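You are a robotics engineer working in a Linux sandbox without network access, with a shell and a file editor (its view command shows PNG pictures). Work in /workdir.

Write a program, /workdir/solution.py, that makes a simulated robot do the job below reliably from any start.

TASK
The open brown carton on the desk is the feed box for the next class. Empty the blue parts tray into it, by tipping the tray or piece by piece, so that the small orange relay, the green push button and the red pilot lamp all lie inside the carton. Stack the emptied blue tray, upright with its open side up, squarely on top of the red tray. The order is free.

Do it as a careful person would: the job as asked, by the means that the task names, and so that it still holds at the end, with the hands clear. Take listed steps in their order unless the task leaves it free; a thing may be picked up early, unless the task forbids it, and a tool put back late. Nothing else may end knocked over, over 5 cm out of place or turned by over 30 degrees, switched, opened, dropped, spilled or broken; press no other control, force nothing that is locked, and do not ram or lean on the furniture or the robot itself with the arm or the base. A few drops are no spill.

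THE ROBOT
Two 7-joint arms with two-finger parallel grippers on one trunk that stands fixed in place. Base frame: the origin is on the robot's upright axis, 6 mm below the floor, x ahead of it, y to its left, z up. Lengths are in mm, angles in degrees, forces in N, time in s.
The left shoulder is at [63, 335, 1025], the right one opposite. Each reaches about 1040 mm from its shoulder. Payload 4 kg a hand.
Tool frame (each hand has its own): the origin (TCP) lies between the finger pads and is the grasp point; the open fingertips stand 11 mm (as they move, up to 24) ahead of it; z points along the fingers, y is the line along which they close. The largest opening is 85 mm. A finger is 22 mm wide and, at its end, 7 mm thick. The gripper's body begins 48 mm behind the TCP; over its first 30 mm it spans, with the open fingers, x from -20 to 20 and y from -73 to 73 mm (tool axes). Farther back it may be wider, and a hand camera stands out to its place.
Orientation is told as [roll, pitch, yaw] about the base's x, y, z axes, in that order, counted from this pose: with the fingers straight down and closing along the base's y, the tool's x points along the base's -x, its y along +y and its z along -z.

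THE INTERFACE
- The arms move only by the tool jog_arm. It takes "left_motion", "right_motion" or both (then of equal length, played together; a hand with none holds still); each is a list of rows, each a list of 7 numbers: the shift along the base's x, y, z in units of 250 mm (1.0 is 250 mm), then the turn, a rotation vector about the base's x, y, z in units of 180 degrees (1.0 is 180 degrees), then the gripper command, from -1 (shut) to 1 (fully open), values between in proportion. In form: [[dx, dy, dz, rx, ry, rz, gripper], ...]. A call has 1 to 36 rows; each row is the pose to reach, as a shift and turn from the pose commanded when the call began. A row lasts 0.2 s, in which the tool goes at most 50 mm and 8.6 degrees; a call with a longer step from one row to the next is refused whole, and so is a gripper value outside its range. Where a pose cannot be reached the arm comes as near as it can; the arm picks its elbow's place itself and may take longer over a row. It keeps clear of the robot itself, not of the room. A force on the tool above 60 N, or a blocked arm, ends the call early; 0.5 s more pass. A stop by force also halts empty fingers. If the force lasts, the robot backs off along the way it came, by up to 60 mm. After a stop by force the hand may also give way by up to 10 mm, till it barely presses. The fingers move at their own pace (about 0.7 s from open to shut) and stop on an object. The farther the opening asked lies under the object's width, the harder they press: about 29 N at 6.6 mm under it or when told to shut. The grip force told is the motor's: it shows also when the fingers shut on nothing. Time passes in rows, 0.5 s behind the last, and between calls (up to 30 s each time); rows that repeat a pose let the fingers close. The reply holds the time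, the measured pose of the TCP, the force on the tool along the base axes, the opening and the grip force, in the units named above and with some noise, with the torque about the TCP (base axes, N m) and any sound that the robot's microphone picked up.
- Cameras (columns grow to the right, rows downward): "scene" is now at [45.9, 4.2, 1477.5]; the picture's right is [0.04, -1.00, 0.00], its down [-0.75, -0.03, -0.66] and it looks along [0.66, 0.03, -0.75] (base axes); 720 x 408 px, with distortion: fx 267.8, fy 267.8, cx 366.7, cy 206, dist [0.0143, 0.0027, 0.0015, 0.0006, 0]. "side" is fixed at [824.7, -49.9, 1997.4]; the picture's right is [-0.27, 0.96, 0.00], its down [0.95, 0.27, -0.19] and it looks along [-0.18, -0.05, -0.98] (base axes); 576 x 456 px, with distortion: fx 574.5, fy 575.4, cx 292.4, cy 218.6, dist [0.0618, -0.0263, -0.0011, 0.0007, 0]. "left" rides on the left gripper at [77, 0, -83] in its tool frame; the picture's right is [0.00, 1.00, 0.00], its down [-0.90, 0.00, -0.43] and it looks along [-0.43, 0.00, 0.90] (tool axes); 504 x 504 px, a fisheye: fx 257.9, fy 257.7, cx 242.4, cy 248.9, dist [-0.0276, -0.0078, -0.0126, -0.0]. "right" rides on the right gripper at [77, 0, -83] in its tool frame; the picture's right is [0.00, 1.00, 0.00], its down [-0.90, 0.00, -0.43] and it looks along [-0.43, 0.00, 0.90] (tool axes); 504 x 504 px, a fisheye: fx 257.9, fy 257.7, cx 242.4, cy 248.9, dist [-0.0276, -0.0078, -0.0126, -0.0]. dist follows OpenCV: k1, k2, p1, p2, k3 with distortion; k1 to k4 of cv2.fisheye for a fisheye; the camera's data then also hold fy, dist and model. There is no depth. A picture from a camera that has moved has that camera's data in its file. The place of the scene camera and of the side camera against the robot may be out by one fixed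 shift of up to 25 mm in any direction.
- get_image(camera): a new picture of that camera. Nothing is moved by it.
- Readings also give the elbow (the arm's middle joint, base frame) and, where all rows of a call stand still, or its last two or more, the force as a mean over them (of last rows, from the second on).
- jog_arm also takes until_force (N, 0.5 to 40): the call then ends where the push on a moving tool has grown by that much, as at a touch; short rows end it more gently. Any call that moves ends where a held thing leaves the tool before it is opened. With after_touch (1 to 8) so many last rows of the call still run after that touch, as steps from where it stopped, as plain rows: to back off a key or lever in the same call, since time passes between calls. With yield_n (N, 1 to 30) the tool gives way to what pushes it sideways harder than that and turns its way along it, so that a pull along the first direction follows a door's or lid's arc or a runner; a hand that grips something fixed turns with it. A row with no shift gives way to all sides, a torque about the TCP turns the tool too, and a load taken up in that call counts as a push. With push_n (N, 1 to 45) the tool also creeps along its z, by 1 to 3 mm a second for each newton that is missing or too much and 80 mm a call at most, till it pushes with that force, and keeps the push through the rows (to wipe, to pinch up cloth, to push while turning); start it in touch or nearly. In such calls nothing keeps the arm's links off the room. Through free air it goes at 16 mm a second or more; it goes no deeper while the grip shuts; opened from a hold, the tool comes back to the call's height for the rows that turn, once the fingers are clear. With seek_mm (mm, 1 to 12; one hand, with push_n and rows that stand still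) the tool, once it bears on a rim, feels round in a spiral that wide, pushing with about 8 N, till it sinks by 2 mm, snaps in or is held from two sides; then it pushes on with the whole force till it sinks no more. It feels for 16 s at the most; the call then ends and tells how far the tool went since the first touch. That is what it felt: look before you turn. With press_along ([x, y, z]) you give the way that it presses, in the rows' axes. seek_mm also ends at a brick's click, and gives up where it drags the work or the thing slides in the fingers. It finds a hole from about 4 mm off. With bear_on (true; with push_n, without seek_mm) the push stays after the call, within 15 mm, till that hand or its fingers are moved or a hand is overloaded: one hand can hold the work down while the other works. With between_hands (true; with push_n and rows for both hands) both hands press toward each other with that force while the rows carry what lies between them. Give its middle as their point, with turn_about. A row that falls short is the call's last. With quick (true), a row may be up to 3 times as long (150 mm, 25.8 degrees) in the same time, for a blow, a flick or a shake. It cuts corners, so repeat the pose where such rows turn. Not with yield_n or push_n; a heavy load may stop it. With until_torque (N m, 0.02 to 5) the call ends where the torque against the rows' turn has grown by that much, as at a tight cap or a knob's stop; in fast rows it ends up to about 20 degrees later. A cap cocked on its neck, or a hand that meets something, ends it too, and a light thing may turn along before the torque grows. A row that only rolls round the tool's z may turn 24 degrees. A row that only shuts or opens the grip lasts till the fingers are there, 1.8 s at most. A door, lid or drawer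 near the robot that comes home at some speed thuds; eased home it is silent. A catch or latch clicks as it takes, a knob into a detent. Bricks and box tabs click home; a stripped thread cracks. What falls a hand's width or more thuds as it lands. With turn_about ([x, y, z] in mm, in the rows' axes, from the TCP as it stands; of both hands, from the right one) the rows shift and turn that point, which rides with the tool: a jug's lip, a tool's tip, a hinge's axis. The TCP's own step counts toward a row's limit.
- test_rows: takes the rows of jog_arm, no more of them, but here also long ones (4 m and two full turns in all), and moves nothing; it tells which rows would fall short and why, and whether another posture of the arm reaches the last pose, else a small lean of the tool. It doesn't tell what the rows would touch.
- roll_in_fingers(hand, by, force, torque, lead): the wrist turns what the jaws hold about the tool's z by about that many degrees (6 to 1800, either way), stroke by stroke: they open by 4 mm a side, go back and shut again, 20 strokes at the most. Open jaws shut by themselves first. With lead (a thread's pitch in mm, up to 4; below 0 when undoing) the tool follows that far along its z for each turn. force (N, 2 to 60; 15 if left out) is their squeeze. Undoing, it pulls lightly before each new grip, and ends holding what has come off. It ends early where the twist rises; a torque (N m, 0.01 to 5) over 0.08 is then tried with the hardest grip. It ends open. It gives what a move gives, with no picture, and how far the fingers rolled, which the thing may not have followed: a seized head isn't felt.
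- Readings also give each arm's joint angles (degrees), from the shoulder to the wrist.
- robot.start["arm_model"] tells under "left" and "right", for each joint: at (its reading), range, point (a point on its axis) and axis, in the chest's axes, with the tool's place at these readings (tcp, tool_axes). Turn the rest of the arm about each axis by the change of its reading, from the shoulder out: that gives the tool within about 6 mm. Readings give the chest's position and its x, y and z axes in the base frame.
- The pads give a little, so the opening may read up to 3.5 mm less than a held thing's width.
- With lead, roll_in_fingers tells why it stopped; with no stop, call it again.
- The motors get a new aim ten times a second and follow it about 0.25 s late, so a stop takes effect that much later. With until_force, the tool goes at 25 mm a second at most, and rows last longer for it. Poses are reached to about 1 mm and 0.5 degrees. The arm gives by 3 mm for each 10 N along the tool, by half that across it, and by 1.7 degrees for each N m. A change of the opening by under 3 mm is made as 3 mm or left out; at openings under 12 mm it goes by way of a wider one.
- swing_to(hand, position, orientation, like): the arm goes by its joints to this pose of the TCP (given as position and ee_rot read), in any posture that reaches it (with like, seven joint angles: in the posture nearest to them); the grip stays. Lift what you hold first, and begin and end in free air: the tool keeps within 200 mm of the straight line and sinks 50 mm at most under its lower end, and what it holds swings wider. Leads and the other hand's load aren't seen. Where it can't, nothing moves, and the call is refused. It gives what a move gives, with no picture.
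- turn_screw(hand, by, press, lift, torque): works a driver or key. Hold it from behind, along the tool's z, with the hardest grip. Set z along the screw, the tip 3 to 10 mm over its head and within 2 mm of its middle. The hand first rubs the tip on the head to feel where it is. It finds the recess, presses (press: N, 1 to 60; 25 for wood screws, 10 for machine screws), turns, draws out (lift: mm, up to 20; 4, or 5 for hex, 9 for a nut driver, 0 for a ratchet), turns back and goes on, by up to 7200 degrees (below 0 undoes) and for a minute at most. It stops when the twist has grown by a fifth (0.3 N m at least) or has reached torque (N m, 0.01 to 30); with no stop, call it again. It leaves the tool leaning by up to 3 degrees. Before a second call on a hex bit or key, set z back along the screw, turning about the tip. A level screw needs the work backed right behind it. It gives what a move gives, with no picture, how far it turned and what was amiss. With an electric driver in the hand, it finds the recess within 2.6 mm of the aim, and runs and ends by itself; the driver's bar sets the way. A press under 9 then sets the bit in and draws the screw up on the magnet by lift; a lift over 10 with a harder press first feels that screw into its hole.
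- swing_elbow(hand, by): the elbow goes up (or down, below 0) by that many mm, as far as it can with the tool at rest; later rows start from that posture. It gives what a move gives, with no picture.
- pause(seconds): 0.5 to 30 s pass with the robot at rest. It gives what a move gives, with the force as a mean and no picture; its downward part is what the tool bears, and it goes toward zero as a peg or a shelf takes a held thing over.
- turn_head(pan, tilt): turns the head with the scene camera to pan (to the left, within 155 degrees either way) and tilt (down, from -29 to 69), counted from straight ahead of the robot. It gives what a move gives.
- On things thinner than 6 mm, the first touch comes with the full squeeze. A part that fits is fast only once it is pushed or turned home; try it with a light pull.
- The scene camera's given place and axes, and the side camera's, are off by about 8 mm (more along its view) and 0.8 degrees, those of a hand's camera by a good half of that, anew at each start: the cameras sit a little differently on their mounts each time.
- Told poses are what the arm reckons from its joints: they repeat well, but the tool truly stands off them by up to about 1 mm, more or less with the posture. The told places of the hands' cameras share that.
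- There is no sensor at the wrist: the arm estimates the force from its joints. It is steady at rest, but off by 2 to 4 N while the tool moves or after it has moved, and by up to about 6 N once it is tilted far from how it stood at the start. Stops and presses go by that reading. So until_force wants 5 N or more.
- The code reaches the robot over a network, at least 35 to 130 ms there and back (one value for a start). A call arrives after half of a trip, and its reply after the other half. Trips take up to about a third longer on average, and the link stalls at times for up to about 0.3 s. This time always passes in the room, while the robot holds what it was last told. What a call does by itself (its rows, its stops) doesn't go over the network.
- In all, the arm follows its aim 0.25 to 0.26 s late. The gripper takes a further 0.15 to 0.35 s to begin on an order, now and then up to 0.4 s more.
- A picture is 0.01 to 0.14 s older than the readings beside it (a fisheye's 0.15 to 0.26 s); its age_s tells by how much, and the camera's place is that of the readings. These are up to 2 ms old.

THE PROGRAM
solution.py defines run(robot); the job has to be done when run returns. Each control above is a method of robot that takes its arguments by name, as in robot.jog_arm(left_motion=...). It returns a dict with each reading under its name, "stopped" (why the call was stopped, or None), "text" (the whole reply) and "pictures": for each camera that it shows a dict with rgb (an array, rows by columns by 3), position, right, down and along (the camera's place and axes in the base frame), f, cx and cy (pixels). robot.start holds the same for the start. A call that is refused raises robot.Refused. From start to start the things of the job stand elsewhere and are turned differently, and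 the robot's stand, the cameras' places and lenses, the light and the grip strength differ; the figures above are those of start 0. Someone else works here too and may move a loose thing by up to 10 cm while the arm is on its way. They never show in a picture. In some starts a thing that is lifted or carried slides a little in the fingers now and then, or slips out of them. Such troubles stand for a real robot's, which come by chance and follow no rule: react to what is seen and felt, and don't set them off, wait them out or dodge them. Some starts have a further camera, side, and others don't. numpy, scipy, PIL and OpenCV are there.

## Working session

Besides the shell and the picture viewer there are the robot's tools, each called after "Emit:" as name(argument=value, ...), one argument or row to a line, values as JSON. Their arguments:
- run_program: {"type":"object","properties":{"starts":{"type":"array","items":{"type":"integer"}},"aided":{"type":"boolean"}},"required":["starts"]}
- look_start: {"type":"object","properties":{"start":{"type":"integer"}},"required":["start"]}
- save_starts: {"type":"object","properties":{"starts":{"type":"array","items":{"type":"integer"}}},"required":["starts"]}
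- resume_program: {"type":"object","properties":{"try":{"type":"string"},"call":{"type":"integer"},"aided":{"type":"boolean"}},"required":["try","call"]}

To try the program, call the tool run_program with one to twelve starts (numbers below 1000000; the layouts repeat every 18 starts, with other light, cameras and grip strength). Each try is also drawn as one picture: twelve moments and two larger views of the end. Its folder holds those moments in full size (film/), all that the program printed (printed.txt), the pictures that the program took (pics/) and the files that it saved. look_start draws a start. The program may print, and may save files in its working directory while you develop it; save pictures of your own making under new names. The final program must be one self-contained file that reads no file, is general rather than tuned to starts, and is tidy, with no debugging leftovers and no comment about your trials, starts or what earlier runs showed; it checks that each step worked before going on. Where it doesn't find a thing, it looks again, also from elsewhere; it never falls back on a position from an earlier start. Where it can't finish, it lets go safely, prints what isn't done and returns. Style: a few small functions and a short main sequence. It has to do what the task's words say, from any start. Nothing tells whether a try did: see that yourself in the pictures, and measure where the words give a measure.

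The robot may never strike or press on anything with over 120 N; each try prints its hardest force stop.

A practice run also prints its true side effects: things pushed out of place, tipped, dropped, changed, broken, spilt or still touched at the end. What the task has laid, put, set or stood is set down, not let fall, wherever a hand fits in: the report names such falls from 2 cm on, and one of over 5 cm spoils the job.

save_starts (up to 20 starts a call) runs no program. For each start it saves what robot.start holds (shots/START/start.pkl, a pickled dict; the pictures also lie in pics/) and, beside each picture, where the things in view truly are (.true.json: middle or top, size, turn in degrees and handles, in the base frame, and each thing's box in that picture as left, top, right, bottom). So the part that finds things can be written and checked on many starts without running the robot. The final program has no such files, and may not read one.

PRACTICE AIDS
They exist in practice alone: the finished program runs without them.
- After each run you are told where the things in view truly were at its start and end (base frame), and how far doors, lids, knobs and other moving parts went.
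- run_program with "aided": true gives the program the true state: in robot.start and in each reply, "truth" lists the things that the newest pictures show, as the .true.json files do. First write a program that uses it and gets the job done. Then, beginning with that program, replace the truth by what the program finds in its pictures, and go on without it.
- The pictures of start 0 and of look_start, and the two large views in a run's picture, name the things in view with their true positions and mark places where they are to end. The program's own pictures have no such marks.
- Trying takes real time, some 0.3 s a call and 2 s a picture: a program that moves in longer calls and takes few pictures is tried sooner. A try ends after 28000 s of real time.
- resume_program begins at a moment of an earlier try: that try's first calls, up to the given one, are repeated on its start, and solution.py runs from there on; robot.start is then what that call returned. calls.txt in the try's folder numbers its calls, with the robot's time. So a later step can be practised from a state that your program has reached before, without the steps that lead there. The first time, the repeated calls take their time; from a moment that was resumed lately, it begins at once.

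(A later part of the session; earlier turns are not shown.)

```bash
cd /workdir/dev; wc sol.py tail.py; sed -n 1,420p sol.py
```

```text
  969  5445 44937 sol.py
   66   281  3728 tail.py
 1035  5726 48665 total
"""Move the three parts from the blue tray into the carton, then stack the tray on the red one.

Poses are 4 x 4 matrices in the base frame; lengths are in mm, angles in degrees.
"""
from collections import Counter, namedtuple
from functools import lru_cache
from itertools import product

import cv2
import numpy as np
from numpy.linalg import inv, norm
from scipy.ndimage import map_coordinates
from scipy.optimize import least_squares
from scipy.spatial.distance import cdist
from scipy.spatial.transform import Rotation

UP = np.array([0.0, 0.0, 1.0])
FINGERS_DOWN = np.diag([-1.0, 1.0, -1.0])

# Shapes, each about the middle of its own bottom.
TRAY = (130, 90, 70)  # half length, half width, height
CARTON = (110, 80, 130)
FLAPS = [np.array([(-110, -80, 130), (110, -80, 130), (-110, -14, 166), (110, -14, 166)]),
         np.array([(-110, 80, 130), (34, 80, 130), (-113, 61, 196), (34, 63, 196)])]
WALL = 4
BEVEL = (0.7, 0.7, 1.3)  # a tray's rounded edges make it look smaller by so much
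BOXES = {"blue tray": TRAY, "red tray": TRAY, "carton": CARTON}
PARTS = ("lamp", "button", "relay")

# Hue, its tolerance, least saturation and least brightness.
COLOURS = {"blue tray": (219, 14, 0.38, 0.15), "red tray": (2, 14, 0.42, 0.2),
           "carton": (33, 15, 0.3, 0.04), "lamp": (-2, 20, 0.45, 0.25),
           "button": (140, 35, 0.3, 0.2), "relay": (38, 18, 0.33, 0.55)}

# How far a box is expected to shift and turn between two looks: standing, and in the hand.
LEVEL = np.array([5, 5, 0.01, 0.001, 0.001, 3])
FREE = np.array([5, 5, 3, 1.5, 1.5, 3])

CARRY_HEIGHT = 225  # of a carried tray's bottom over the desk
TRAVEL_HEIGHT = 265  # of a travelling hand's TCP over the desk
MOVED = 12  # a box seen this far from its last place has been moved
THINNEST_PART = 17
TOUCH = 8  # N

Sighting = namedtuple("Sighting", "part ground floor outline place sizes angle")


class Unfinished(Exception):
    """A step cannot be done."""


# ---------------------------------------------------------------- geometry

def rot(axes, angles):
    return Rotation.from_euler(axes, angles, degrees=True).as_matrix()


def pose(position=(0, 0, 0), turn=np.eye(3)):
    matrix = np.eye(4)
    matrix[:3, :3], matrix[:3, 3] = turn, position
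    return matrix


def offset(six):
    return pose(six[:3], Rotation.from_rotvec(six[3:], degrees=True).as_matrix())


def shifted(frame, shift):
    return pose(shift) @ frame


def backed(tool, distance):
    return tool @ pose((0, 0, -distance))


def backed_to(tool, height):
    return backed(tool, max(0, (tool[2, 3] - height) / tool[2, 2]))


def apply(frame, points):
    return np.asarray(points) @ frame[:3, :3].T + frame[:3, 3]


def unit(vectors):
    return vectors / (norm(vectors, axis=-1, keepdims=True) + 1e-12)


def wrap(angle):
    return (angle + 180) % 360 - 180


def bearing(vector):
    return np.degrees(np.arctan2(vector[1], vector[0]))


def aim(yaw, lean=0, toward=0):
    """Fingers down and turned by yaw, then leant so that they point toward a bearing."""
    return rot("zyz", (yaw - toward, -lean, toward)) @ FINGERS_DOWN


def corners(size):
    return np.array(list(product((-size[0], size[0]), (-size[1], size[1]), (0, size[2]))))


def apart(a, b):
    """How far the corners of a tray-sized box at one pose lie from its corners at another."""
    return cdist(apply(a, corners(TRAY)), apply(b, corners(TRAY))).min(1).max()


@lru_cache(None)
def surface(name):
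    """Points all over the walls and flaps of a box."""
    x, y, z = np.array(BOXES[name]) - WALL / 2
    foot = np.array([(x, y, 0), (x, -y, 0), (-x, -y, 0), (-x, y, 0)])
    plates = [(a, b, a + z * UP, b + z * UP) for a, b in zip(foot, np.roll(foot, 1, 0))]
    return np.concatenate([np.linspace(np.linspace(a, b, 40), np.linspace(c, d, 40), 9)
                           for a, b, c, d in plates + FLAPS * (name == "carton")]).reshape(-1, 3)


# ---------------------------------------------------------------- seeing

def contours(mask):
    return [found[:, 0] for found in cv2.findContours(mask, cv2.RETR_EXTERNAL, cv2.CHAIN_APPROX_NONE)[0]]


class View:
    """One picture, white-balanced, with the means to turn pixels into rays."""

    def __init__(self, bench, hand=None):
        camera = hand.side if hand else "scene"
        picture = bench.robot.get_image(camera=camera)["pictures"][camera]
        self.camera, self.mounts = camera, bench.mounts
        self.told = pose(picture["position"],
                         np.array([picture[axis] for axis in ("right", "down", "along")]).T)
        self.model = cv2.fisheye if picture.get("model") == "fisheye" else cv2
        self.focal = picture["f"]
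        self.lens = (np.array([[self.focal, 0, picture["cx"]],
                               [0, picture.get("fy", self.focal), picture["cy"]], [0, 0, 1.0]]),
                     np.array(picture.get("dist", np.zeros(4)), float))
        rgb = picture["rgb"].astype(np.float32)
        grey = rgb[(rgb.min(2) > 0.72 * rgb.max(2)) & (rgb.max(2) > 60) & (rgb.max(2) < 252)]
        cast = np.median(grey / grey.mean(1, keepdims=True), axis=0)
        self.rgb = (rgb / cast / np.percentile(grey.mean(1), 90)).astype(np.float32)
        self.hsv = cv2.cvtColor(cv2.GaussianBlur(self.rgb, (0, 0), 0.8), cv2.COLOR_RGB2HSV)
        self.fingers = hand.fingers() if hand else []

    @property
    def frame(self):
        return self.told @ self.mounts[self.camera]

    def distance(self, point):
        return norm(point - self.told[:3, 3])

    def rays(self, pixels):
        flat = self.model.undistortPoints(np.array(pixels, float).reshape(-1, 1, 2), *self.lens)
        return unit(np.c_[flat[:, 0], np.ones(len(flat))])

    def on_level(self, pixels, height):
        rays = self.rays(pixels) @ self.frame[:3, :3].T
        return self.frame[:3, 3] + rays * (height - self.frame[2, 3]) / rays[:, 2:].clip(max=-0.01)

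    def pixels(self, points):
        local = apply(inv(self.frame), points).reshape(-1, 1, 3)
        local[..., 2] = local[..., 2].clip(min=1)
        return self.model.projectPoints(local, np.zeros(3), np.zeros(3), *self.lens)[0][:, 0]

    def cover(self, points):
        """A mask of what the points span in the picture."""
        hull = cv2.convexHull(self.pixels(points).round().astype(np.int32))
        return cv2.fillConvexPoly(np.zeros(self.rgb.shape[:2], np.uint8), hull, 1)

    def unhidden(self):
        """A mask of all that the hand's own fingers do not hide."""
        hidden = sum(map(self.cover, self.fingers), np.zeros(self.rgb.shape[:2], np.uint8))
        return cv2.erode((hidden == 0).astype(np.uint8), None, iterations=8)

    @lru_cache(30)
    def mask(self, colour):
        hue, tolerance, saturation, brightness = COLOURS[colour]
        h, s, v = cv2.split(self.hsv)
        mask = (abs(wrap(h - hue)) < tolerance) & (s > saturation) & (v > brightness)
        return cv2.morphologyEx(mask.astype(np.uint8), cv2.MORPH_OPEN, None)

    def measure(self, contour, height):
        """The area (square mm) and the place of a patch, as if it lay at a height."""
        place = self.on_level(contour.mean(0), height)[0]
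        area = cv2.contourArea(contour) + len(contour) / 2
        return area * (self.distance(place) / self.focal) ** 2, place

    def foreign(self, ground, region):
        """A mask of what does not look like the ground in a region."""
        brightness = self.hsv[..., 2]
        if ground == "desk":
            odd = (brightness < 0.4) | sum(map(self.mask, PARTS)).clip(max=1)
        elif ground in ("carton", "flap"):
            odd = (1 - self.mask("carton")) | (brightness > 1.3 * np.percentile(brightness[region > 0], 80))
        else:
            odd = 1 - self.mask(ground)
        odd = cv2.morphologyEx(odd & region, cv2.MORPH_CLOSE, None, iterations=1 + (ground == "desk"))
        return cv2.morphologyEx(odd, cv2.MORPH_OPEN, None)

    def parts_in(self, contour, height):
        """Name the part that makes up a patch; where several touch, cut out those with a head."""
        area, _ = self.measure(contour, height)
        patch = cv2.fillPoly(np.zeros(self.rgb.shape[:2], np.uint8), [contour], 1)
        pixel = area / patch.sum()
        heads = {part: patch & self.mask(part) for part in PARTS}
        heads = {part: head for part, head in heads.items() if head.sum() * pixel > 110}
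        if len(heads) < 2 and area < 1900:
            black = (patch & (self.hsv[..., 2] < 0.3)).sum() * pixel
            return [(next(iter(heads), "button"), contour)] if heads or black > 350 else []
        pieces = []
        for part, head in heads.items():
            middle = np.argwhere(head).mean(0)[::-1].round().astype(int)
            piece = patch & cv2.circle(np.zeros_like(patch), middle, round(20 / pixel**0.5), 1, -1)
            pieces.append((part, max(contours(piece if part == "button" else head), key=len)))
        return pieces

    def edge(self, contour):
        """The contour to a fraction of a pixel, where it borders on grey background."""
        along = unit(np.roll(contour, -3, 0) - np.roll(contour, 3, 0))
        outward, steps = along[:, ::-1] * (-1, 1), np.arange(-3, 4.1, 0.5)
        x, y = (contour[:, None] + steps[:, None] * outward[:, None]).transpose(2, 0, 1)
        profile = np.stack([map_coordinates(c, (y, x), order=1) for c in cv2.split(self.rgb)], -1)
        slope = norm(np.diff(profile, axis=1), axis=2)
        weight = (slope - 0.4 * slope.max(1, keepdims=True)).clip(min=1e-9)
        exact = contour + outward * (weight @ (steps[1:] - 0.25) / weight.sum(1))[:, None]
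        beyond = profile[:, -1]
        return exact[beyond.min(1) > np.maximum(0.3, 0.65 * beyond.max(1))]

    def outline(self, name, near):
        """Rays that graze the box that stands somewhere near a place."""
        local = apply(inv(self.frame), near + BOXES[name][2] / 2 * UP)
        patches = [contour for contour in contours(self.mask(name))
                   if norm(self.rays(contour.mean(0)) * norm(local) - local) < 280]
        areas = [cv2.contourArea(contour) * (norm(local) / self.focal) ** 2 for contour in patches]
        edges = [self.edge(contour)[::1 + len(contour) // 300]
                 for contour, area in zip(patches, areas) if area > max(3500, 0.2 * max(areas))]
        pixels = np.concatenate(edges + [np.zeros((0, 2))])
        pixels = pixels[map_coordinates(self.unhidden(), pixels.T[::-1], order=0) > 0]
        return self.rays(pixels) if len(pixels) > 20 else None


def outside_hull(rays, vertices):
    """By what angle (radians) each ray passes outside a convex body."""
    planes = unit(np.cross(vertices[:, None], vertices)[~np.eye(len(vertices), dtype=bool)])
    return (rays @ planes[(planes @ vertices.T).max(1) < 1e-6].T).max(1)


def misfit(name, frame, outlines):
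    """How far seen outlines lie outside the box at that pose, in units of their noise."""
    box = corners(CARTON if name == "carton" else np.subtract(TRAY, BEVEL))
    errors = []
    for view, rays in outlines:
        local, distance = inv(view.frame) @ frame, view.distance(frame[:3, 3])
        if name == "carton":
            angle = np.min([outside_hull(rays, apply(local, body)) for body in (box, *FLAPS)], axis=0)
        else:  # a glossy wall seen edge-on mirrors the desk, which leaves the rim as the outline
            whole, rim = (outside_hull(rays, apply(local, body)) for body in (box, box[1::2]))
            angle = np.where(abs(rim) < np.minimum(abs(whole), 2 / view.focal), rim, whole)
        errors.append(angle * distance / (0.5 + distance / 700))
    return np.concatenate(errors)


def solve(errors, spreads, scales):
    """Least squares that discounts outliers, ever more sharply, for unknowns near zero."""
    def cost(x, scale):
        e = errors(x * spreads)
        return np.r_[np.sign(e) * scale * np.sqrt(np.log1p((e / scale) ** 2)), 3 * x]

    x = np.zeros(len(spreads))
    for scale in scales:
        x = least_squares(cost, x, args=(scale,), max_nfev=15, ftol=1e-4).x
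    return x * spreads


def fit(name, guess, outlines, scales, spreads):
    """The pose near a guess that explains the outlines best, and how well it does (up to 1)."""
    if not outlines:
        return 0, None
    frame = guess @ offset(solve(lambda x: misfit(name, guess @ offset(x), outlines),
                                 np.array(spreads), scales))
    errors = misfit(name, frame, outlines)
    return np.mean(abs(errors) < 2 * scales[-1]) - np.mean(errors > 4 * scales[-1]), frame


class Bench:
    """What is known of the desk, the boxes on it and the cameras that see them."""

    def __init__(self, robot):
        self.robot = robot
        self.hands = Hand(robot, "left"), Hand(robot, "right")
        self.mounts = {camera: np.eye(4) for camera in ("scene", "left", "right")}
        self.boxes = {}
        self.desk = 800.0  # a usual desk's height, until it is measured
        self.console = None  # on the foot of the instrument panel, x pointing into it
        self.views, self.seen = [], set()  # of the last look

    @property
    def holder(self):
        return next((hand for hand in self.hands if hand.load is not None), None)

    def other(self, hand):
        return self.hands[hand is self.hands[0]]

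    def off_console(self, place, gap):
        """The shift that brings a place at least so far in front of the panel."""
        return -self.console[:3, 0] * max(0, apply(inv(self.console), place)[0] + gap)

    def outlines(self, name, views):
        found = [(view, view.outline(name, self.boxes[name][:3, 3])) for view in views]
        return [(view, rays) for view, rays in found if rays is not None]

    def search(self, name, views, rise=0.01, noise=1):
        """Fit a box from scratch, beginning at the largest patch of its colour."""
        patches = [view.measure(contour, self.desk + BOXES[name][2] / 2)
                   for view in views for contour in contours(view.mask(name))]
        patches = [(area, *place[:2]) for area, place in patches
                   if area > 5000 and 300 < place[0] < 1100 and abs(place[1]) < 900]
        if not patches:
            return 0, None
        place = np.array([*max(patches)[1:], self.desk])
        found = [(view, view.outline(name, place)) for view in views]
        outlines = [(view, rays) for view, rays in found if rays is not None]
        fits = [fit(name, pose(place, rot("z", yaw)), outlines, (15, noise),
                    (100, 100, rise, 0.001, 0.001, 50))
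                for yaw in range(0, 360 if name == "carton" else 180, 45)]
        return max(fits, key=lambda result: result[0])

    def settled(self, frame):
        """A pose made level, on the desk or on the red tray's rim."""
        height = self.desk + TRAY[2] * (frame[2, 3] > self.desk + TRAY[2] / 2)
        return pose((*frame[:2, 3], height), rot("z", bearing(frame[:3, 0])))

    def track(self, name, views):
        """Bring a box's pose up to date; tell whether the views bear it out."""
        outlines, last = self.outlines(name, views), self.boxes[name]
        guess, spreads = (last, FREE) if name == "blue tray" and self.holder else (self.settled(last), LEVEL)
        tries = [lambda: fit(name, guess, outlines, (3, 1), spreads),
                 lambda: fit(name, guess, outlines, (30, 6, 1), 20 * spreads),
                 lambda: self.search(name, views)]
        if name == "blue tray":
            tries.append(lambda: fit(name, last, outlines, (30, 6, 1), 20 * FREE))
        quality = 0.2
        for attempt in tries:
            better, frame = attempt() if quality < 0.7 else (0, None)
            if better > quality + 0.15:
                quality, self.boxes[name] = better, frame
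        return quality > 0.2

    def look(self, *hands):
        """Look with the head and these hands; tell how far any box is from where it was."""
        before = dict(self.boxes)
        self.views = [View(self, hand) for hand in (None, *hands)]
        self.seen = {name for name in BOXES if self.track(name, self.views)}
        return max(apart(before[name], self.boxes[name]) for name in BOXES)

    def calibrate(self, views):
        """Fit the camera mounts, the desk's height and the boxes to all views together."""
        outlines = {name: self.outlines(name, views) for name in BOXES}
        guesses = {name: shifted(box, (self.desk - box[2, 3]) * UP)
                   for name, box in self.boxes.items()}

        def errors(x):
            self.mounts.update(zip(self.mounts, map(offset, x[:18].reshape(3, 6))))
            for name, (dx, dy, turn) in zip(BOXES, x[19:].reshape(3, 3)):
                self.boxes[name] = guesses[name] @ offset((dx, dy, x[18], 0, 0, turn))
            return np.concatenate([misfit(name, self.boxes[name], outlines[name]) for name in BOXES])

        spreads = np.r_[np.repeat((20, 0.8, 4, 0.4, 4, 0.4), 3), 30, (50, 50, 20) * 3]
        errors(solve(errors, spreads, (20, 4, 1, 0.5)))
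        self.desk = self.boxes["carton"][2, 3]

    def find_console(self, views):
        """The panel begins behind the boxes, on the line where the light desk turns dark."""
        def contrast(frame):
            total = 0
            for view in views:
                sides = [apply(frame, np.linspace((x, -600, 0), (x, 500, 0), 60)) for x in (-6, 6)]
                near, far = (map_coordinates(view.hsv[..., 2], view.pixels(side).T[::-1], order=0)
                             for side in sides)
                total += ((near > 0.7) & (far > 0.1) & (far < 0.65 * near)).sum()
            return total

        lines = [pose(self.desk * UP, rot("z", turn)) @ pose((distance, 0, 0))
                 for turn in np.arange(-15, 15.1, 0.75) for distance in range(650, 1250, 6)]
        behind = np.concatenate([apply(self.boxes[name], corners(BOXES[name])) for name in BOXES])
        self.console = max((line for line in lines if apply(inv(line), behind)[:, 0].max() < 10),
                           key=contrast)

    def obstacles(self, *names):
        """Points on these boxes and on a plane just in front of the panel's knobs."""
        panel = np.array(list(product([-15], range(-900, 900, 20), range(0, 400, 25))))
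        return np.concatenate([apply(self.boxes[name], surface(name)) for name in names]
                              + [apply(self.console, panel)])

    def grounds(self, view):
        """What a part may lie on: its name, its height and a mask of what shows of it."""
        free = view.unhidden()
        flap, upright = (view.cover(apply(self.boxes["carton"], flap)) for flap in FLAPS)
        found = [("flap", FLAPS[0][:, 2].mean(), free & cv2.erode(flap, None, iterations=3))]
        free = free & cv2.erode(1 - (flap | upright), None, iterations=2)
        for name in ("carton", "blue tray", "red tray"):
            walls = apply(self.boxes[name], surface(name))
            mouth = view.cover(walls[abs(surface(name)[:, 2] - BOXES[name][2]) < WALL])
            depth = view.cover(walls[surface(name)[:, 2] < 55])
            found.append((name, WALL, free & depth & cv2.erode(mouth, None)))
            free = free & cv2.erode(1 - view.cover(walls), None, iterations=4)
        ys = [(inv(self.console) @ box)[1, 3] for box in self.boxes.values()]
        top = list(product(np.linspace(-375, -15, 9), np.linspace(min(ys) - 200, max(ys) + 220, 30), [0]))
        found.append(("desk", 0, free & view.cover(apply(self.console, top))))
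        return [(name, self.desk + height, region) for name, height, region in found if region.any()]

    def sightings(self, view):
        """The parts in a view from above."""
        found = []
        for ground, floor, region in self.grounds(view):
            level = floor + 18
            for patch in contours(view.foreign(ground, region)):
                area, place = view.measure(patch, level)
```

```bash
cd /workdir/dev; sed -n 420,1000p sol.py
```

```text
                area, place = view.measure(patch, level)
                if (not 250 < area < (2000 if ground in ("desk", "flap") else 6000)
                        or norm(place[:2] - view.frame[:2, 3]) > 210):
                    continue
                for part, contour in view.parts_in(patch, level):
                    outline = view.on_level(contour, level)
                    middle, sizes, angle = cv2.minAreaRect(outline[:, :2].astype(np.float32))
                    if 16 < min(sizes) and max(sizes) < 70:
                        found.append(Sighting(part, ground, floor, outline, np.r_[middle, level],
                                              sizes, angle))
        return found


# ---------------------------------------------------------------- moving

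def hand_gaps(tool, opening, points):
    """How far the points lie beside and ahead of each block of the hand."""
    half = opening / 2
    # Middle x, half x, half y, rounding and front z of: fingers, inner links, outer links
    # (in three steps), palm, body, connector, camera, its strut, wrist module.
    x, half_x, half_y, rounding, front = np.array([
        (0, 11, half + 13, 0, 24), (0, 18, half + 15, 0, -18), (0, 13, half + 33, 0, -17),
        (0, 13, min(half + 42, 73), 0, -35), (0, 13, min(half / 2 + 60, 74), 0, -52),
        (0, 20, 42, 0, -48), (0, 0, 0, 38, -98), (-45, 12, 12, 0, -84), (82, 16, 15, 0, -85),
        (54, 16, 7, 0, -105), (53, 13, 36, 10, -133)], np.float32).T[..., None]
    local = apply(inv(tool), points).astype(np.float32)
    px, py, pz = local[(abs(local - (20, 0, 0)) < (105, 100, 350)).all(1)].T
    beside = np.hypot((abs(px - x) - half_x).clip(min=0), (abs(py) - half_y).clip(min=0))
    return (beside - rounding).clip(min=0), pz - front


def clearance(tool, opening, points):
    """The least gap, counted up to 25 mm, while the hand comes in along its fingers."""
    beside, ahead = hand_gaps(tool, opening, points)
    return np.hypot(beside, ahead.clip(min=0)).min(initial=25)


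def lean_and_yaw(tool):
    axis = np.cross(-UP, tool[:3, 2])
    lean = unit(axis) * np.degrees(np.arctan2(norm(axis), -tool[2, 2]))
    return lean, bearing(-(offset(np.r_[0, 0, 0, -lean]) @ tool)[:3, 0])


class Hand:
    """One arm with its gripper."""

    def __init__(self, robot, side):
        self.robot, self.side, self.sign = robot, side, 1 if side == "left" else -1
        self.shoulder = np.array([60, 330 * self.sign, 1025])
        self.reply, self.asked = robot.start, 85
        self.load = None  # pose of a held tray in the tool's frame

    def read(self, name):
        return self.reply[f"{self.side}_{name}"]

    @property
    def tool(self):
        return pose(self.read("position"), rot("xyz", self.read("ee_rot")) @ FINGERS_DOWN)

    def fingers(self):
        """For each finger, points that span it and its links."""
        half = self.read("opening") / 2
        edge = np.array([(11, half, 24), (11, half + 9, 24), (18, half, -20), (18, half + 35, -17),
                         (20, half / 2, -70), (20, half + 40, -50), (20, 75, -90)])
        return [apply(self.tool, np.r_[edge * (1, side, 1), edge * (-1, side, 1)]) for side in (1, -1)]

    def posture(self, tool):
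        """With the elbow up: the span from shoulder to wrist, the wrist's bend and its roll."""
        upper, fore, wrist = 420.8, 314.4, 309.5
        line = apply(tool, (0, 0, -wrist)) - self.shoulder
        span, line = norm(line), unit(line)
        angle = np.arccos(np.clip((span**2 + fore**2 - upper**2) / (2 * span * fore), -1, 1))
        x, y, z = (np.cos(angle) * line - np.sin(angle) * unit(UP - line * line[2])) @ tool[:3, :3]
        return span, bearing((z, np.hypot(x, y))), bearing((x, -self.sign * y))

    def slack(self, *tools):
        """How well the arm reaches all these poses; below 0 it does not."""
        return min(min(728 - span, span - 300, 2 * (113 - bend), 2 * (bend - 18), 157 - abs(roll))
                   for span, bend, roll in map(self.posture, tools))

    def path(self, start, end, pivot=(0, 0, 0), step=40, turn_step=8):
        """Poses that take the pivot along a straight line, turning the way the wrist can."""
        (lean0, yaw0), (lean1, yaw1) = lean_and_yaw(start), lean_and_yaw(end)
        turn = self.sign * (self.posture(start)[2] - self.posture(end)[2])
        turn += wrap(yaw1 - yaw0 - turn)
        a, b = apply(start, pivot), apply(end, pivot)
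        count = 1 + int(max(norm(b - a) / step, (abs(turn) + norm(lean1 - lean0)) / turn_step))
        return [offset(np.r_[a + t * (b - a), lean0 + t * (lean1 - lean0)])
                @ pose(turn=aim(yaw0 + t * turn)) @ pose(-np.array(pivot))
                for t in np.arange(1, count + 1) / count]

    def follow(self, tools, **options):
        """Go through the poses and settle; tell whether the hand got there."""
        tools = tools + tools[-1:] * 3
        for first in range(0, len(tools), 36):
            start = tools[first - 1] if first else self.tool
            rows = [np.r_[(tool - start)[:3, 3] / 250,
                          Rotation.from_matrix(tool[:3, :3] @ start[:3, :3].T).as_rotvec() / np.pi,
                          self.asked / 42.5 - 1].tolist() for tool in tools[first:first + 36]]
            self.reply = self.robot.jog_arm(**{f"{self.side}_motion": rows}, **options)
            if self.reply["stopped"]:
                self.reply = self.robot.pause(seconds=0.6)
                return False
        return apart(self.tool, tools[-1]) < 8

    def move(self, tool):
        return self.follow(self.path(self.tool, tool))

    def feel(self, tool, step=5):
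        """Move slowly and stop at a touch."""
        return self.follow(self.path(self.tool, tool, step=step), until_force=TOUCH)

    def grip(self, opening):
        self.asked = min(opening, 85)
        self.follow([self.tool])

    def holds(self, least):
        return self.asked == 0 and self.read("opening") > least

    def withdraw(self, bench):
        """Back out along the fingers to the height for travel, or as far as the arm goes."""
        top = backed_to(self.tool, bench.desk + TRAVEL_HEIGHT)
        straight = [tool for tool in self.path(self.tool, top, step=25) if self.slack(tool) > -4]
        self.follow(straight + self.path(([self.tool] + straight)[-1], self.drawn_in(top)))

    def drawn_in(self, tool):
        """The pose, shifted on the level toward the shoulder until the arm is long enough."""
        inward = 5 * unit((self.shoulder - tool[:3, 3]) * (1, 1, 0))
        for _ in range(80):
            span, bend, _ = self.posture(tool)
            if span > 730 or bend > 114:
                tool = shifted(tool, inward)
        return tool

    def park(self):
        rest = pose((400, 450 * self.sign, 1130), aim(180, 10))
        if apart(self.tool, rest) > 20:
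            self.move(rest)

    def gaze(self, bench, place, back=0, lean=20, spin=180):
        """At the height for travel, put the camera over a place, or by so much short of it."""
        self.asked, line = 85, (place - self.shoulder) * (1, 1, 0)
        turn = aim(bearing(line) + spin, lean, bearing(line))
        x, y, _ = place - back * unit(line) - turn @ (77, 0, -83)
        self.move(self.drawn_in(pose((x, y, bench.desk + TRAVEL_HEIGHT), turn)))


# ---------------------------------------------------------------- survey

def glance(bench):
    """Find the three boxes roughly, with the head."""
    bench.boxes.clear()
    for pan in (0, 30, -30):
        bench.robot.turn_head(pan=pan, tilt=42)
        view = View(bench)
        for name in BOXES.keys() - bench.boxes.keys():
            quality, frame = bench.search(name, [view], rise=30, noise=2)
            if quality > 0.5:
                bench.boxes[name] = frame
        if len(bench.boxes) == len(BOXES):
            middle = np.mean([box[:3, 3] for box in bench.boxes.values()], axis=0)
            bench.desk = middle[2]
            bench.robot.turn_head(pan=float(bearing(middle)), tilt=42)
            return
    raise Unfinished("cannot find the " + " or the ".join(BOXES.keys() - bench.boxes.keys()))


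def survey(bench):
    """Look at the boxes from several sides, which also tells how the cameras really sit."""
    for _ in range(3):
        glance(bench)
        bench.desk += 25
        views = [View(bench)]
        for hand in bench.hands:
            place = min((box[:3, 3] for box in bench.boxes.values()),
                        key=lambda place: -hand.sign * place[1])
            place = 0.75 * place + 0.25 * bench.boxes["carton"][:3, 3]
            for back, lean, spin in ((130, 5, 90), (230, 45, 270), (40, 25, 180)):
                hand.gaze(bench, place, back, lean, spin * hand.sign)
                views.append(View(bench, hand))
            hand.park()
        views.append(View(bench))
        for name in BOXES:
            quality, frame = bench.search(name, views[1:-1], rise=50, noise=6)
            if quality > 0.3:
                bench.boxes[name] = frame
        bench.desk = np.mean([box[2, 3] for box in bench.boxes.values()])
        bench.calibrate(views)
        if all(np.mean(misfit(name, bench.boxes[name], [outline]) > 3) < 0.15 for name in BOXES
               for outline in bench.outlines(name, [views[0], views[-1]])):
            bench.find_console(views[1:])
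            return
    raise Unfinished("the views of the desk do not agree")


# ---------------------------------------------------------------- parts

def find_part(bench, places, tries):
    """Look down on the places in turn, and then straight down on a part outside the carton."""
    for place in places:
        for again in (True, True, False):
            hand = bench.hands[int(place[1] < -180)]
            bench.other(hand).park()
            hand.gaze(bench, place + bench.off_console(place, 80))
            bench.look(hand)
            loose = [found for found in bench.sightings(bench.views[-1])
                     if found.ground != "carton" and tries[found.part] < 8]
            if not loose:
                break
            found = min(loose, key=lambda found: (tries[found.part], PARTS.index(found.part)))
            if not again or norm((found.place - place)[:2]) < 25:
                return found
            place = found.place
    return None


def desk_places(bench):
    """Places all over the desk's top, those between the blue tray and the carton first."""
    ys = [(inv(bench.console) @ bench.boxes[name])[1, 3] for name in BOXES]
    grid = product((-90, -310), np.arange(max(ys) + 160, min(ys) - 160, -170), [0])
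    between = (bench.boxes["blue tray"] + bench.boxes["carton"])[:3, 3] / 2
    return [between, *sorted(apply(bench.console, list(grid)), key=lambda place: norm(place - between))]


def around(bench, found):
    """Points on all that stands round a part."""
    others = [other.outline + rise * UP for other in bench.sightings(bench.views[-1])
              if norm(other.place - found.place) > 10 for rise in (0, 25)]
    return np.concatenate([bench.obstacles(*BOXES), *others])


def pinches(found):
    """Ways to pinch a part across parallel sides: the pose, the opening and a cost."""
    standing_lamp = found.part == "lamp" and 25 < min(found.sizes) <= max(found.sizes) < 42
    place = np.r_[found.place[:2], found.floor + (31 if standing_lamp else 15)]
    for turn, pitch, roll, spare in product(range(0, 360, 30 if standing_lamp else 90),
                                            range(-45, 46, 9), range(-18, 19, 6), (20, 10)):
        width = max(found.sizes[turn % 180 == 0], 28)
        tool = backed(pose(place, rot("xyz", (roll, pitch, found.angle + turn)) @ FINGERS_DOWN), 10)
        lowest = apply(tool, corners((11, (width + spare) / 2 + 7, 24)))[:, 2].min()
        tool = backed_to(tool, tool[2, 3] + found.floor + 4 - lowest)
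        yield tool, width + spare, 0.25 * abs(pitch) + 0.9 * abs(roll) + 0.7 * width - 1.2 * spare


def presses(found):
    """Ways to set the shut fingertips on top of a part."""
    for yaw, lean, toward in product(range(0, 360, 30), (10, 20, 30), range(0, 360, 30)):
        yield backed(pose(found.place, aim(yaw, lean, toward)), 24), 0, 0.2 * lean


def best_way(bench, ways, points):
    """The hand, pose and opening of the way that has most room and is within reach, if any."""
    plans = []
    for (tool, opening, cost), hand in product(ways, bench.hands):
        slack = hand.slack(tool, backed_to(tool, bench.desk + TRAVEL_HEIGHT))
        gap = clearance(tool, opening, points) if slack > 0 else 0
        if gap > 2:
            merit = 2 * min(gap, 14) + 0.2 * min(slack, 15) - cost + 15 * (hand.side == "left")
            plans.append((merit, hand, tool, opening))
    return max(plans, key=lambda plan: plan[0])[1:] if plans else None


def has_gone(bench, found):
    """Whether the newest view shows bare ground where a part was found."""
    view = bench.views[-1]
    spot = view.cover(found.place + corners((5, 5, 5)))
    return any(ground == found.ground and region[spot > 0].mean() > 0.9
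               and view.foreign(ground, region)[spot > 0].mean() < 0.4
               for ground, _, region in bench.grounds(view))


def approach(bench, found, hand, tool, opening):
    """Come to just short of a part; tell whether everything is still where it was."""
    bench.other(hand).park()
    hand.asked = min(opening, 85)
    stages = ((hand.move, backed_to(tool, bench.desk + TRAVEL_HEIGHT)),
              (hand.move, backed(tool, 140)), (hand.feel, backed(tool, 55)))
    return all(go(stage) and bench.look(hand) < MOVED for go, stage in stages) and not has_gone(bench, found)


def pick(bench, found, hand, tool, opening):
    """Take a part and lift it; tell whether it is held."""
    if approach(bench, found, hand, tool, opening) and (hand.feel(tool) or apart(hand.tool, tool) < 6):
        hand.grip(0)
        if not hand.holds(THINNEST_PART):
            hand.grip(opening)
    hand.withdraw(bench)
    return hand.holds(THINNEST_PART)


def drag(bench, found, hand, tool, opening):
    """With the fingertips on top of it, draw a part away from the walls that hem it in."""
    away = found.place - around(bench, found)
    away = away[abs(away[:, 2]) < 30] * (1, 1, 0)
    shift = 40 * unit(np.exp(-norm(away, axis=1) / 20) @ unit(away))
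    if approach(bench, found, hand, tool, opening) and not hand.feel(backed(tool, -6), step=3):
        hand.follow(hand.path(hand.tool, shifted(hand.tool, shift), step=4), push_n=6)


@lru_cache(None)
def deepest(yaw, lean, toward):
    """In the carton's frame, the lowest pose to which a hand so turned gets between the flaps."""
    margin, tools = 10, []
    for x, y in product(range(-30, 61, 15), range(10, 51, 4)):
        tool = pose((x, y, CARTON[2]), aim(yaw, lean, toward))
        beside, ahead = hand_gaps(tool, 50, surface("carton"))
        tools.append(backed(tool, margin - ahead[beside < margin].min(initial=90)))
    return min(tools, key=lambda tool: tool[2, 3])


def plan_release(bench, hand):
    carton, tools = bench.boxes["carton"], []
    for angles in product((90, 255, 270, 285), range(8, 57, 8), range(0, 360, 15)):
        if hand.slack(carton @ pose((0, 25, CARTON[2]), aim(*angles))) > -30:
            tool = carton @ deepest(*angles)
            if hand.slack(tool, backed_to(tool, bench.desk + TRAVEL_HEIGHT)) > 0:
                tools.append(tool)
    tips = [apply(tool, (0, 0, 24))[2] - bench.desk for tool in tools]
    return tools[np.argmin(tips)] if tools and min(tips) < CARTON[2] + 25 else None


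def stow(bench, hand):
    """Lower the held part into the carton as far as the hand fits, and let it go there."""
    for _ in range(4):
        tool = plan_release(bench, hand)
        if tool is None or not hand.holds(THINNEST_PART):
            break
        stages = ((hand.move, backed_to(tool, bench.desk + TRAVEL_HEIGHT)),
                  (hand.feel, backed_to(tool, bench.desk + 190)), (hand.feel, tool))
        inside = all(go(stage) and bench.look(hand) < MOVED and "carton" in bench.seen
                     and hand.holds(THINNEST_PART) for go, stage in stages)
        if inside:
            hand.grip(max(50, hand.read("opening") + 12))
        hand.withdraw(bench)
        if inside:
            return True
        bench.look(hand)
    return False


def move_part(bench, found, tries):
    """Try once to get a part into the carton; tell whether it was let go inside."""
    points = around(bench, found)
    pinch = best_way(bench, pinches(found), points)
    if not pinch or tries % 4 == 3:
        press = tries and best_way(bench, presses(found), points)
        if press:
            drag(bench, found, *press)
            press[0].withdraw(bench)
        return False
    hand, tool, opening = pinch
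    stowed = pick(bench, found, *pinch) and stow(bench, hand)
    if hand.holds(THINNEST_PART):
        hand.move(backed_to(tool, bench.desk + TRAVEL_HEIGHT))
        hand.feel(tool)
        hand.grip(opening)
    hand.withdraw(bench)
    return stowed


def gather(bench, missing):
    """Move parts into the carton, from the blue tray and, while any is missing, from the desk."""
    tries = Counter()
    while found := find_part(bench, [bench.boxes["blue tray"][:3, 3]]
                             + (desk_places(bench) if missing else []), tries):
        if move_part(bench, found, tries[found.part]):
            missing.discard(found.part)
        tries[found.part] += 1


def look_into_carton(bench, missing):
    """Strike off the missing parts that lie in the carton."""
    hand = bench.hands[0]
    bench.other(hand).park()
    for spot in ((0, 45), (-70, 80), (70, 120)):
        if missing:
            hand.gaze(bench, apply(bench.boxes["carton"], (*spot, 0)))
            bench.look(hand)
            missing -= {found.part for found in bench.sightings(bench.views[-1]) if found.ground == "carton"}


# ---------------------------------------------------------------- tray

def wall_grips():
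    """In the tray's frame, poses that pinch the middle of a wall, leaning along it."""
    for wall, flip, lean in product(range(4), (90, -90), range(-27, 46, 9)):
        rim = pose(turn=rot("z", 90 * wall)) @ pose((TRAY[wall % 2] - WALL / 2, 0, TRAY[2]))
        yield backed(rim @ pose(turn=aim(flip, lean, flip + 180)), -12)


def stack_poses(bench):
    return [bench.boxes["red tray"] @ pose(TRAY[2] * UP, rot("z", turn)) for turn in (0, 180)]


def handover_pose(bench, hand, grip):
    """Over the desk between the arms, with the held wall on the holder's side."""
    place = np.array([640, 0, bench.desk + CARRY_HEIGHT])
    return pose(place + bench.off_console(place, 250), rot("z", 90 * hand.sign - bearing(grip[:3, 3])))


def lifted(bench, tray, goal):
    """A tray's pose, high enough to be carried to a goal."""
    near = norm((tray - goal)[:2, 3]) < 40 and tray[:3, 0] @ goal[:3, 0] > 0.95
    height = min(goal[2, 3] + 80 if near else np.inf, bench.desk + CARRY_HEIGHT)
    return shifted(tray, (height - tray[2, 3]) * UP)


def carry_route(bench, hand, grip, start, goal):
    """Tool poses that lift the tray, turn it well away from the panel and bring it over a goal."""
    high = lifted(bench, start, goal)
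    over = shifted(goal, (high - goal)[2, 3] * UP)
    gap = 200 * (norm((high - over)[:2]) > 40)
    clear = [pose(tray[:3, 3] + bench.off_console(tray[:3, 3], gap), rot("z", bearing(tray[:3, 0])))
             for tray in (high, over)]
    stops = [start, high, *clear, over]
    return [tool for a, b in zip(stops, stops[1:])
            for tool in hand.path(a @ grip, b @ grip, inv(grip)[:3, 3], step=25, turn_step=5)]


def rate_carry(bench, hand, grip, start, goal):
    """How roomy and easy it is to take the tray to a goal with this grip; 0 if it cannot be."""
    if hand.slack(start @ grip, goal @ grip) < 0:
        return 0
    route = carry_route(bench, hand, grip, start, goal)
    points = bench.obstacles("carton")
    gap = min(clearance(tray @ grip, 26, points) for tray in (start, goal))
    slack = hand.slack(*route, goal @ grip)
    return (gap > 5 and slack > 0) * (100 + 2 * gap + 0.4 * min(slack, 50) - 0.2 * len(route))


def plan_grip(bench, giver=None):
    """The best hand and grip for stacking or, failing that, for handing the tray over."""
    tray = bench.boxes["blue tray"]
    choices = [(hand, grip) for hand in bench.hands for grip in wall_grips() if hand is not giver
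               and (giver is None or grip[:2, 3] @ unit(inv(giver.load)[:2, 3]) < -60)]
    for direct in (True, False):
        rates = [max(rate_carry(bench, hand, grip, tray, goal) for goal in
                     (stack_poses(bench) if direct else [handover_pose(bench, hand, grip)]))
                 for hand, grip in choices]
        if max(rates) > 0:
            return choices[np.argmax(rates)]
    raise Unfinished("no hand gets at the blue tray")


def take_tray(bench, hand, grip):
    """Pinch the tray's wall, unless something has moved on the way."""
    hand.asked = 26
    tool = bench.boxes["blue tray"] @ grip
    stages = ((hand.move, hand.drawn_in(backed_to(backed(tool, 80), bench.desk + TRAVEL_HEIGHT))),
              (hand.feel, backed(tool, 60)))
    if (all(go(stage) and bench.look(hand) < MOVED for go, stage in stages)
            and hand.feel(bench.boxes["blue tray"] @ grip) and bench.look(hand) < MOVED):
        hand.grip(0)
        if hand.holds(1.5) and not hand.holds(3 * WALL):
            hand.load = inv(hand.tool) @ bench.boxes["blue tray"]
            return True
        hand.grip(26)
    hand.move(backed(hand.tool, 40))
    hand.withdraw(bench)
    return False


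def release_tray(bench, hand):
    hand.grip(26)
    hand.load = None
    hand.move(backed(hand.tool, 60))
    hand.withdraw(bench)


def watch_tray(bench, hand, *watchers):
    """Look again while the tray is held; tell whether it still is and nothing else has moved."""
    before = dict(bench.boxes)
    bench.boxes["blue tray"] = hand.tool @ hand.load
    bench.look(hand, *watchers)
    hand.load = inv(hand.tool) @ bench.boxes["blue tray"]
    return hand.holds(1.5) and all(apart(before[name], bench.boxes[name]) < MOVED
                                   for name in ("red tray", "carton"))


def set_on_red(bench, hand, goal):
    """Come down in stages, lining the trays up anew at each; let go once the rim bears it."""
    def over(height):
        seat = max(stack_poses(bench), key=lambda seat: seat[:3, 0] @ goal[:3, 0])
        return shifted(seat, height * UP) @ inv(hand.load)

    watcher, wrist = bench.other(hand), apply(over(0), (0, 0, -310))
    place = np.array([450, watcher.sign * (300 + max(watcher.sign * np.array([wrist[1], goal[1, 3]]))),
                      bench.desk + TRAVEL_HEIGHT])
    toward = bearing(goal[:3, 3] - place)
    watcher.move(watcher.drawn_in(pose(place, aim(toward + 180, 55, toward))))
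    if (watch_tray(bench, hand, watcher)
            and all(hand.feel(over(height)) and watch_tray(bench, hand, watcher) for height in (80, 20, 6))):
        hand.feel(over(4))
        hand.feel(over(-6), step=2)
        if abs(hand.tool[2, 3] - over(0)[2, 3]) < 4:
            release_tray(bench, hand)
    watcher.park()


def carry_tray(bench, hand):
    """Take the held tray to the red one or, where this hand cannot, give it to the other."""
    def route(goal):
        return carry_route(bench, hand, inv(hand.load), hand.tool @ hand.load, goal)

    grip, tray = inv(hand.load), hand.tool @ hand.load
    rates = [rate_carry(bench, hand, grip, tray, goal) for goal in stack_poses(bench)]
    goal = stack_poses(bench)[np.argmax(rates)] if max(rates) else handover_pose(bench, hand, grip)
    if not (hand.follow(hand.path(hand.tool, lifted(bench, tray, goal) @ grip, step=25))
            and watch_tray(bench, hand) and hand.follow(route(goal))):
        return
    if max(rates):
        set_on_red(bench, hand, goal)
    elif watch_tray(bench, hand) and take_tray(bench, *plan_grip(bench, hand)):
        release_tray(bench, hand)
        hand.park()


def stacked(bench):
    return ({"blue tray", "red tray"} <= bench.seen
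            and min(apart(seat, bench.boxes["blue tray"]) for seat in stack_poses(bench)) < 6)


def stack_tray(bench):
    for _ in range(14):
        if bench.holder is None:
            for hand in bench.hands:
                hand.park()
            bench.look()
            if stacked(bench):
                return
            take_tray(bench, *plan_grip(bench))
        elif bench.holder.holds(1.5):
            carry_tray(bench, bench.holder)
        else:
            release_tray(bench, bench.holder)
    raise Unfinished("the blue tray is not stacked squarely on the red one")


def run(robot):
    bench, missing = Bench(robot), set(PARTS)
    try:
        for hand in bench.hands:
            hand.park()
        survey(bench)
        gather(bench, missing)
        look_into_carton(bench, missing)
        stack_tray(bench)
        print("Done: the blue tray is on the red one. missing:", missing)
    except (Unfinished, robot.Refused) as trouble:
        print(f"Not done: {trouble}")
```

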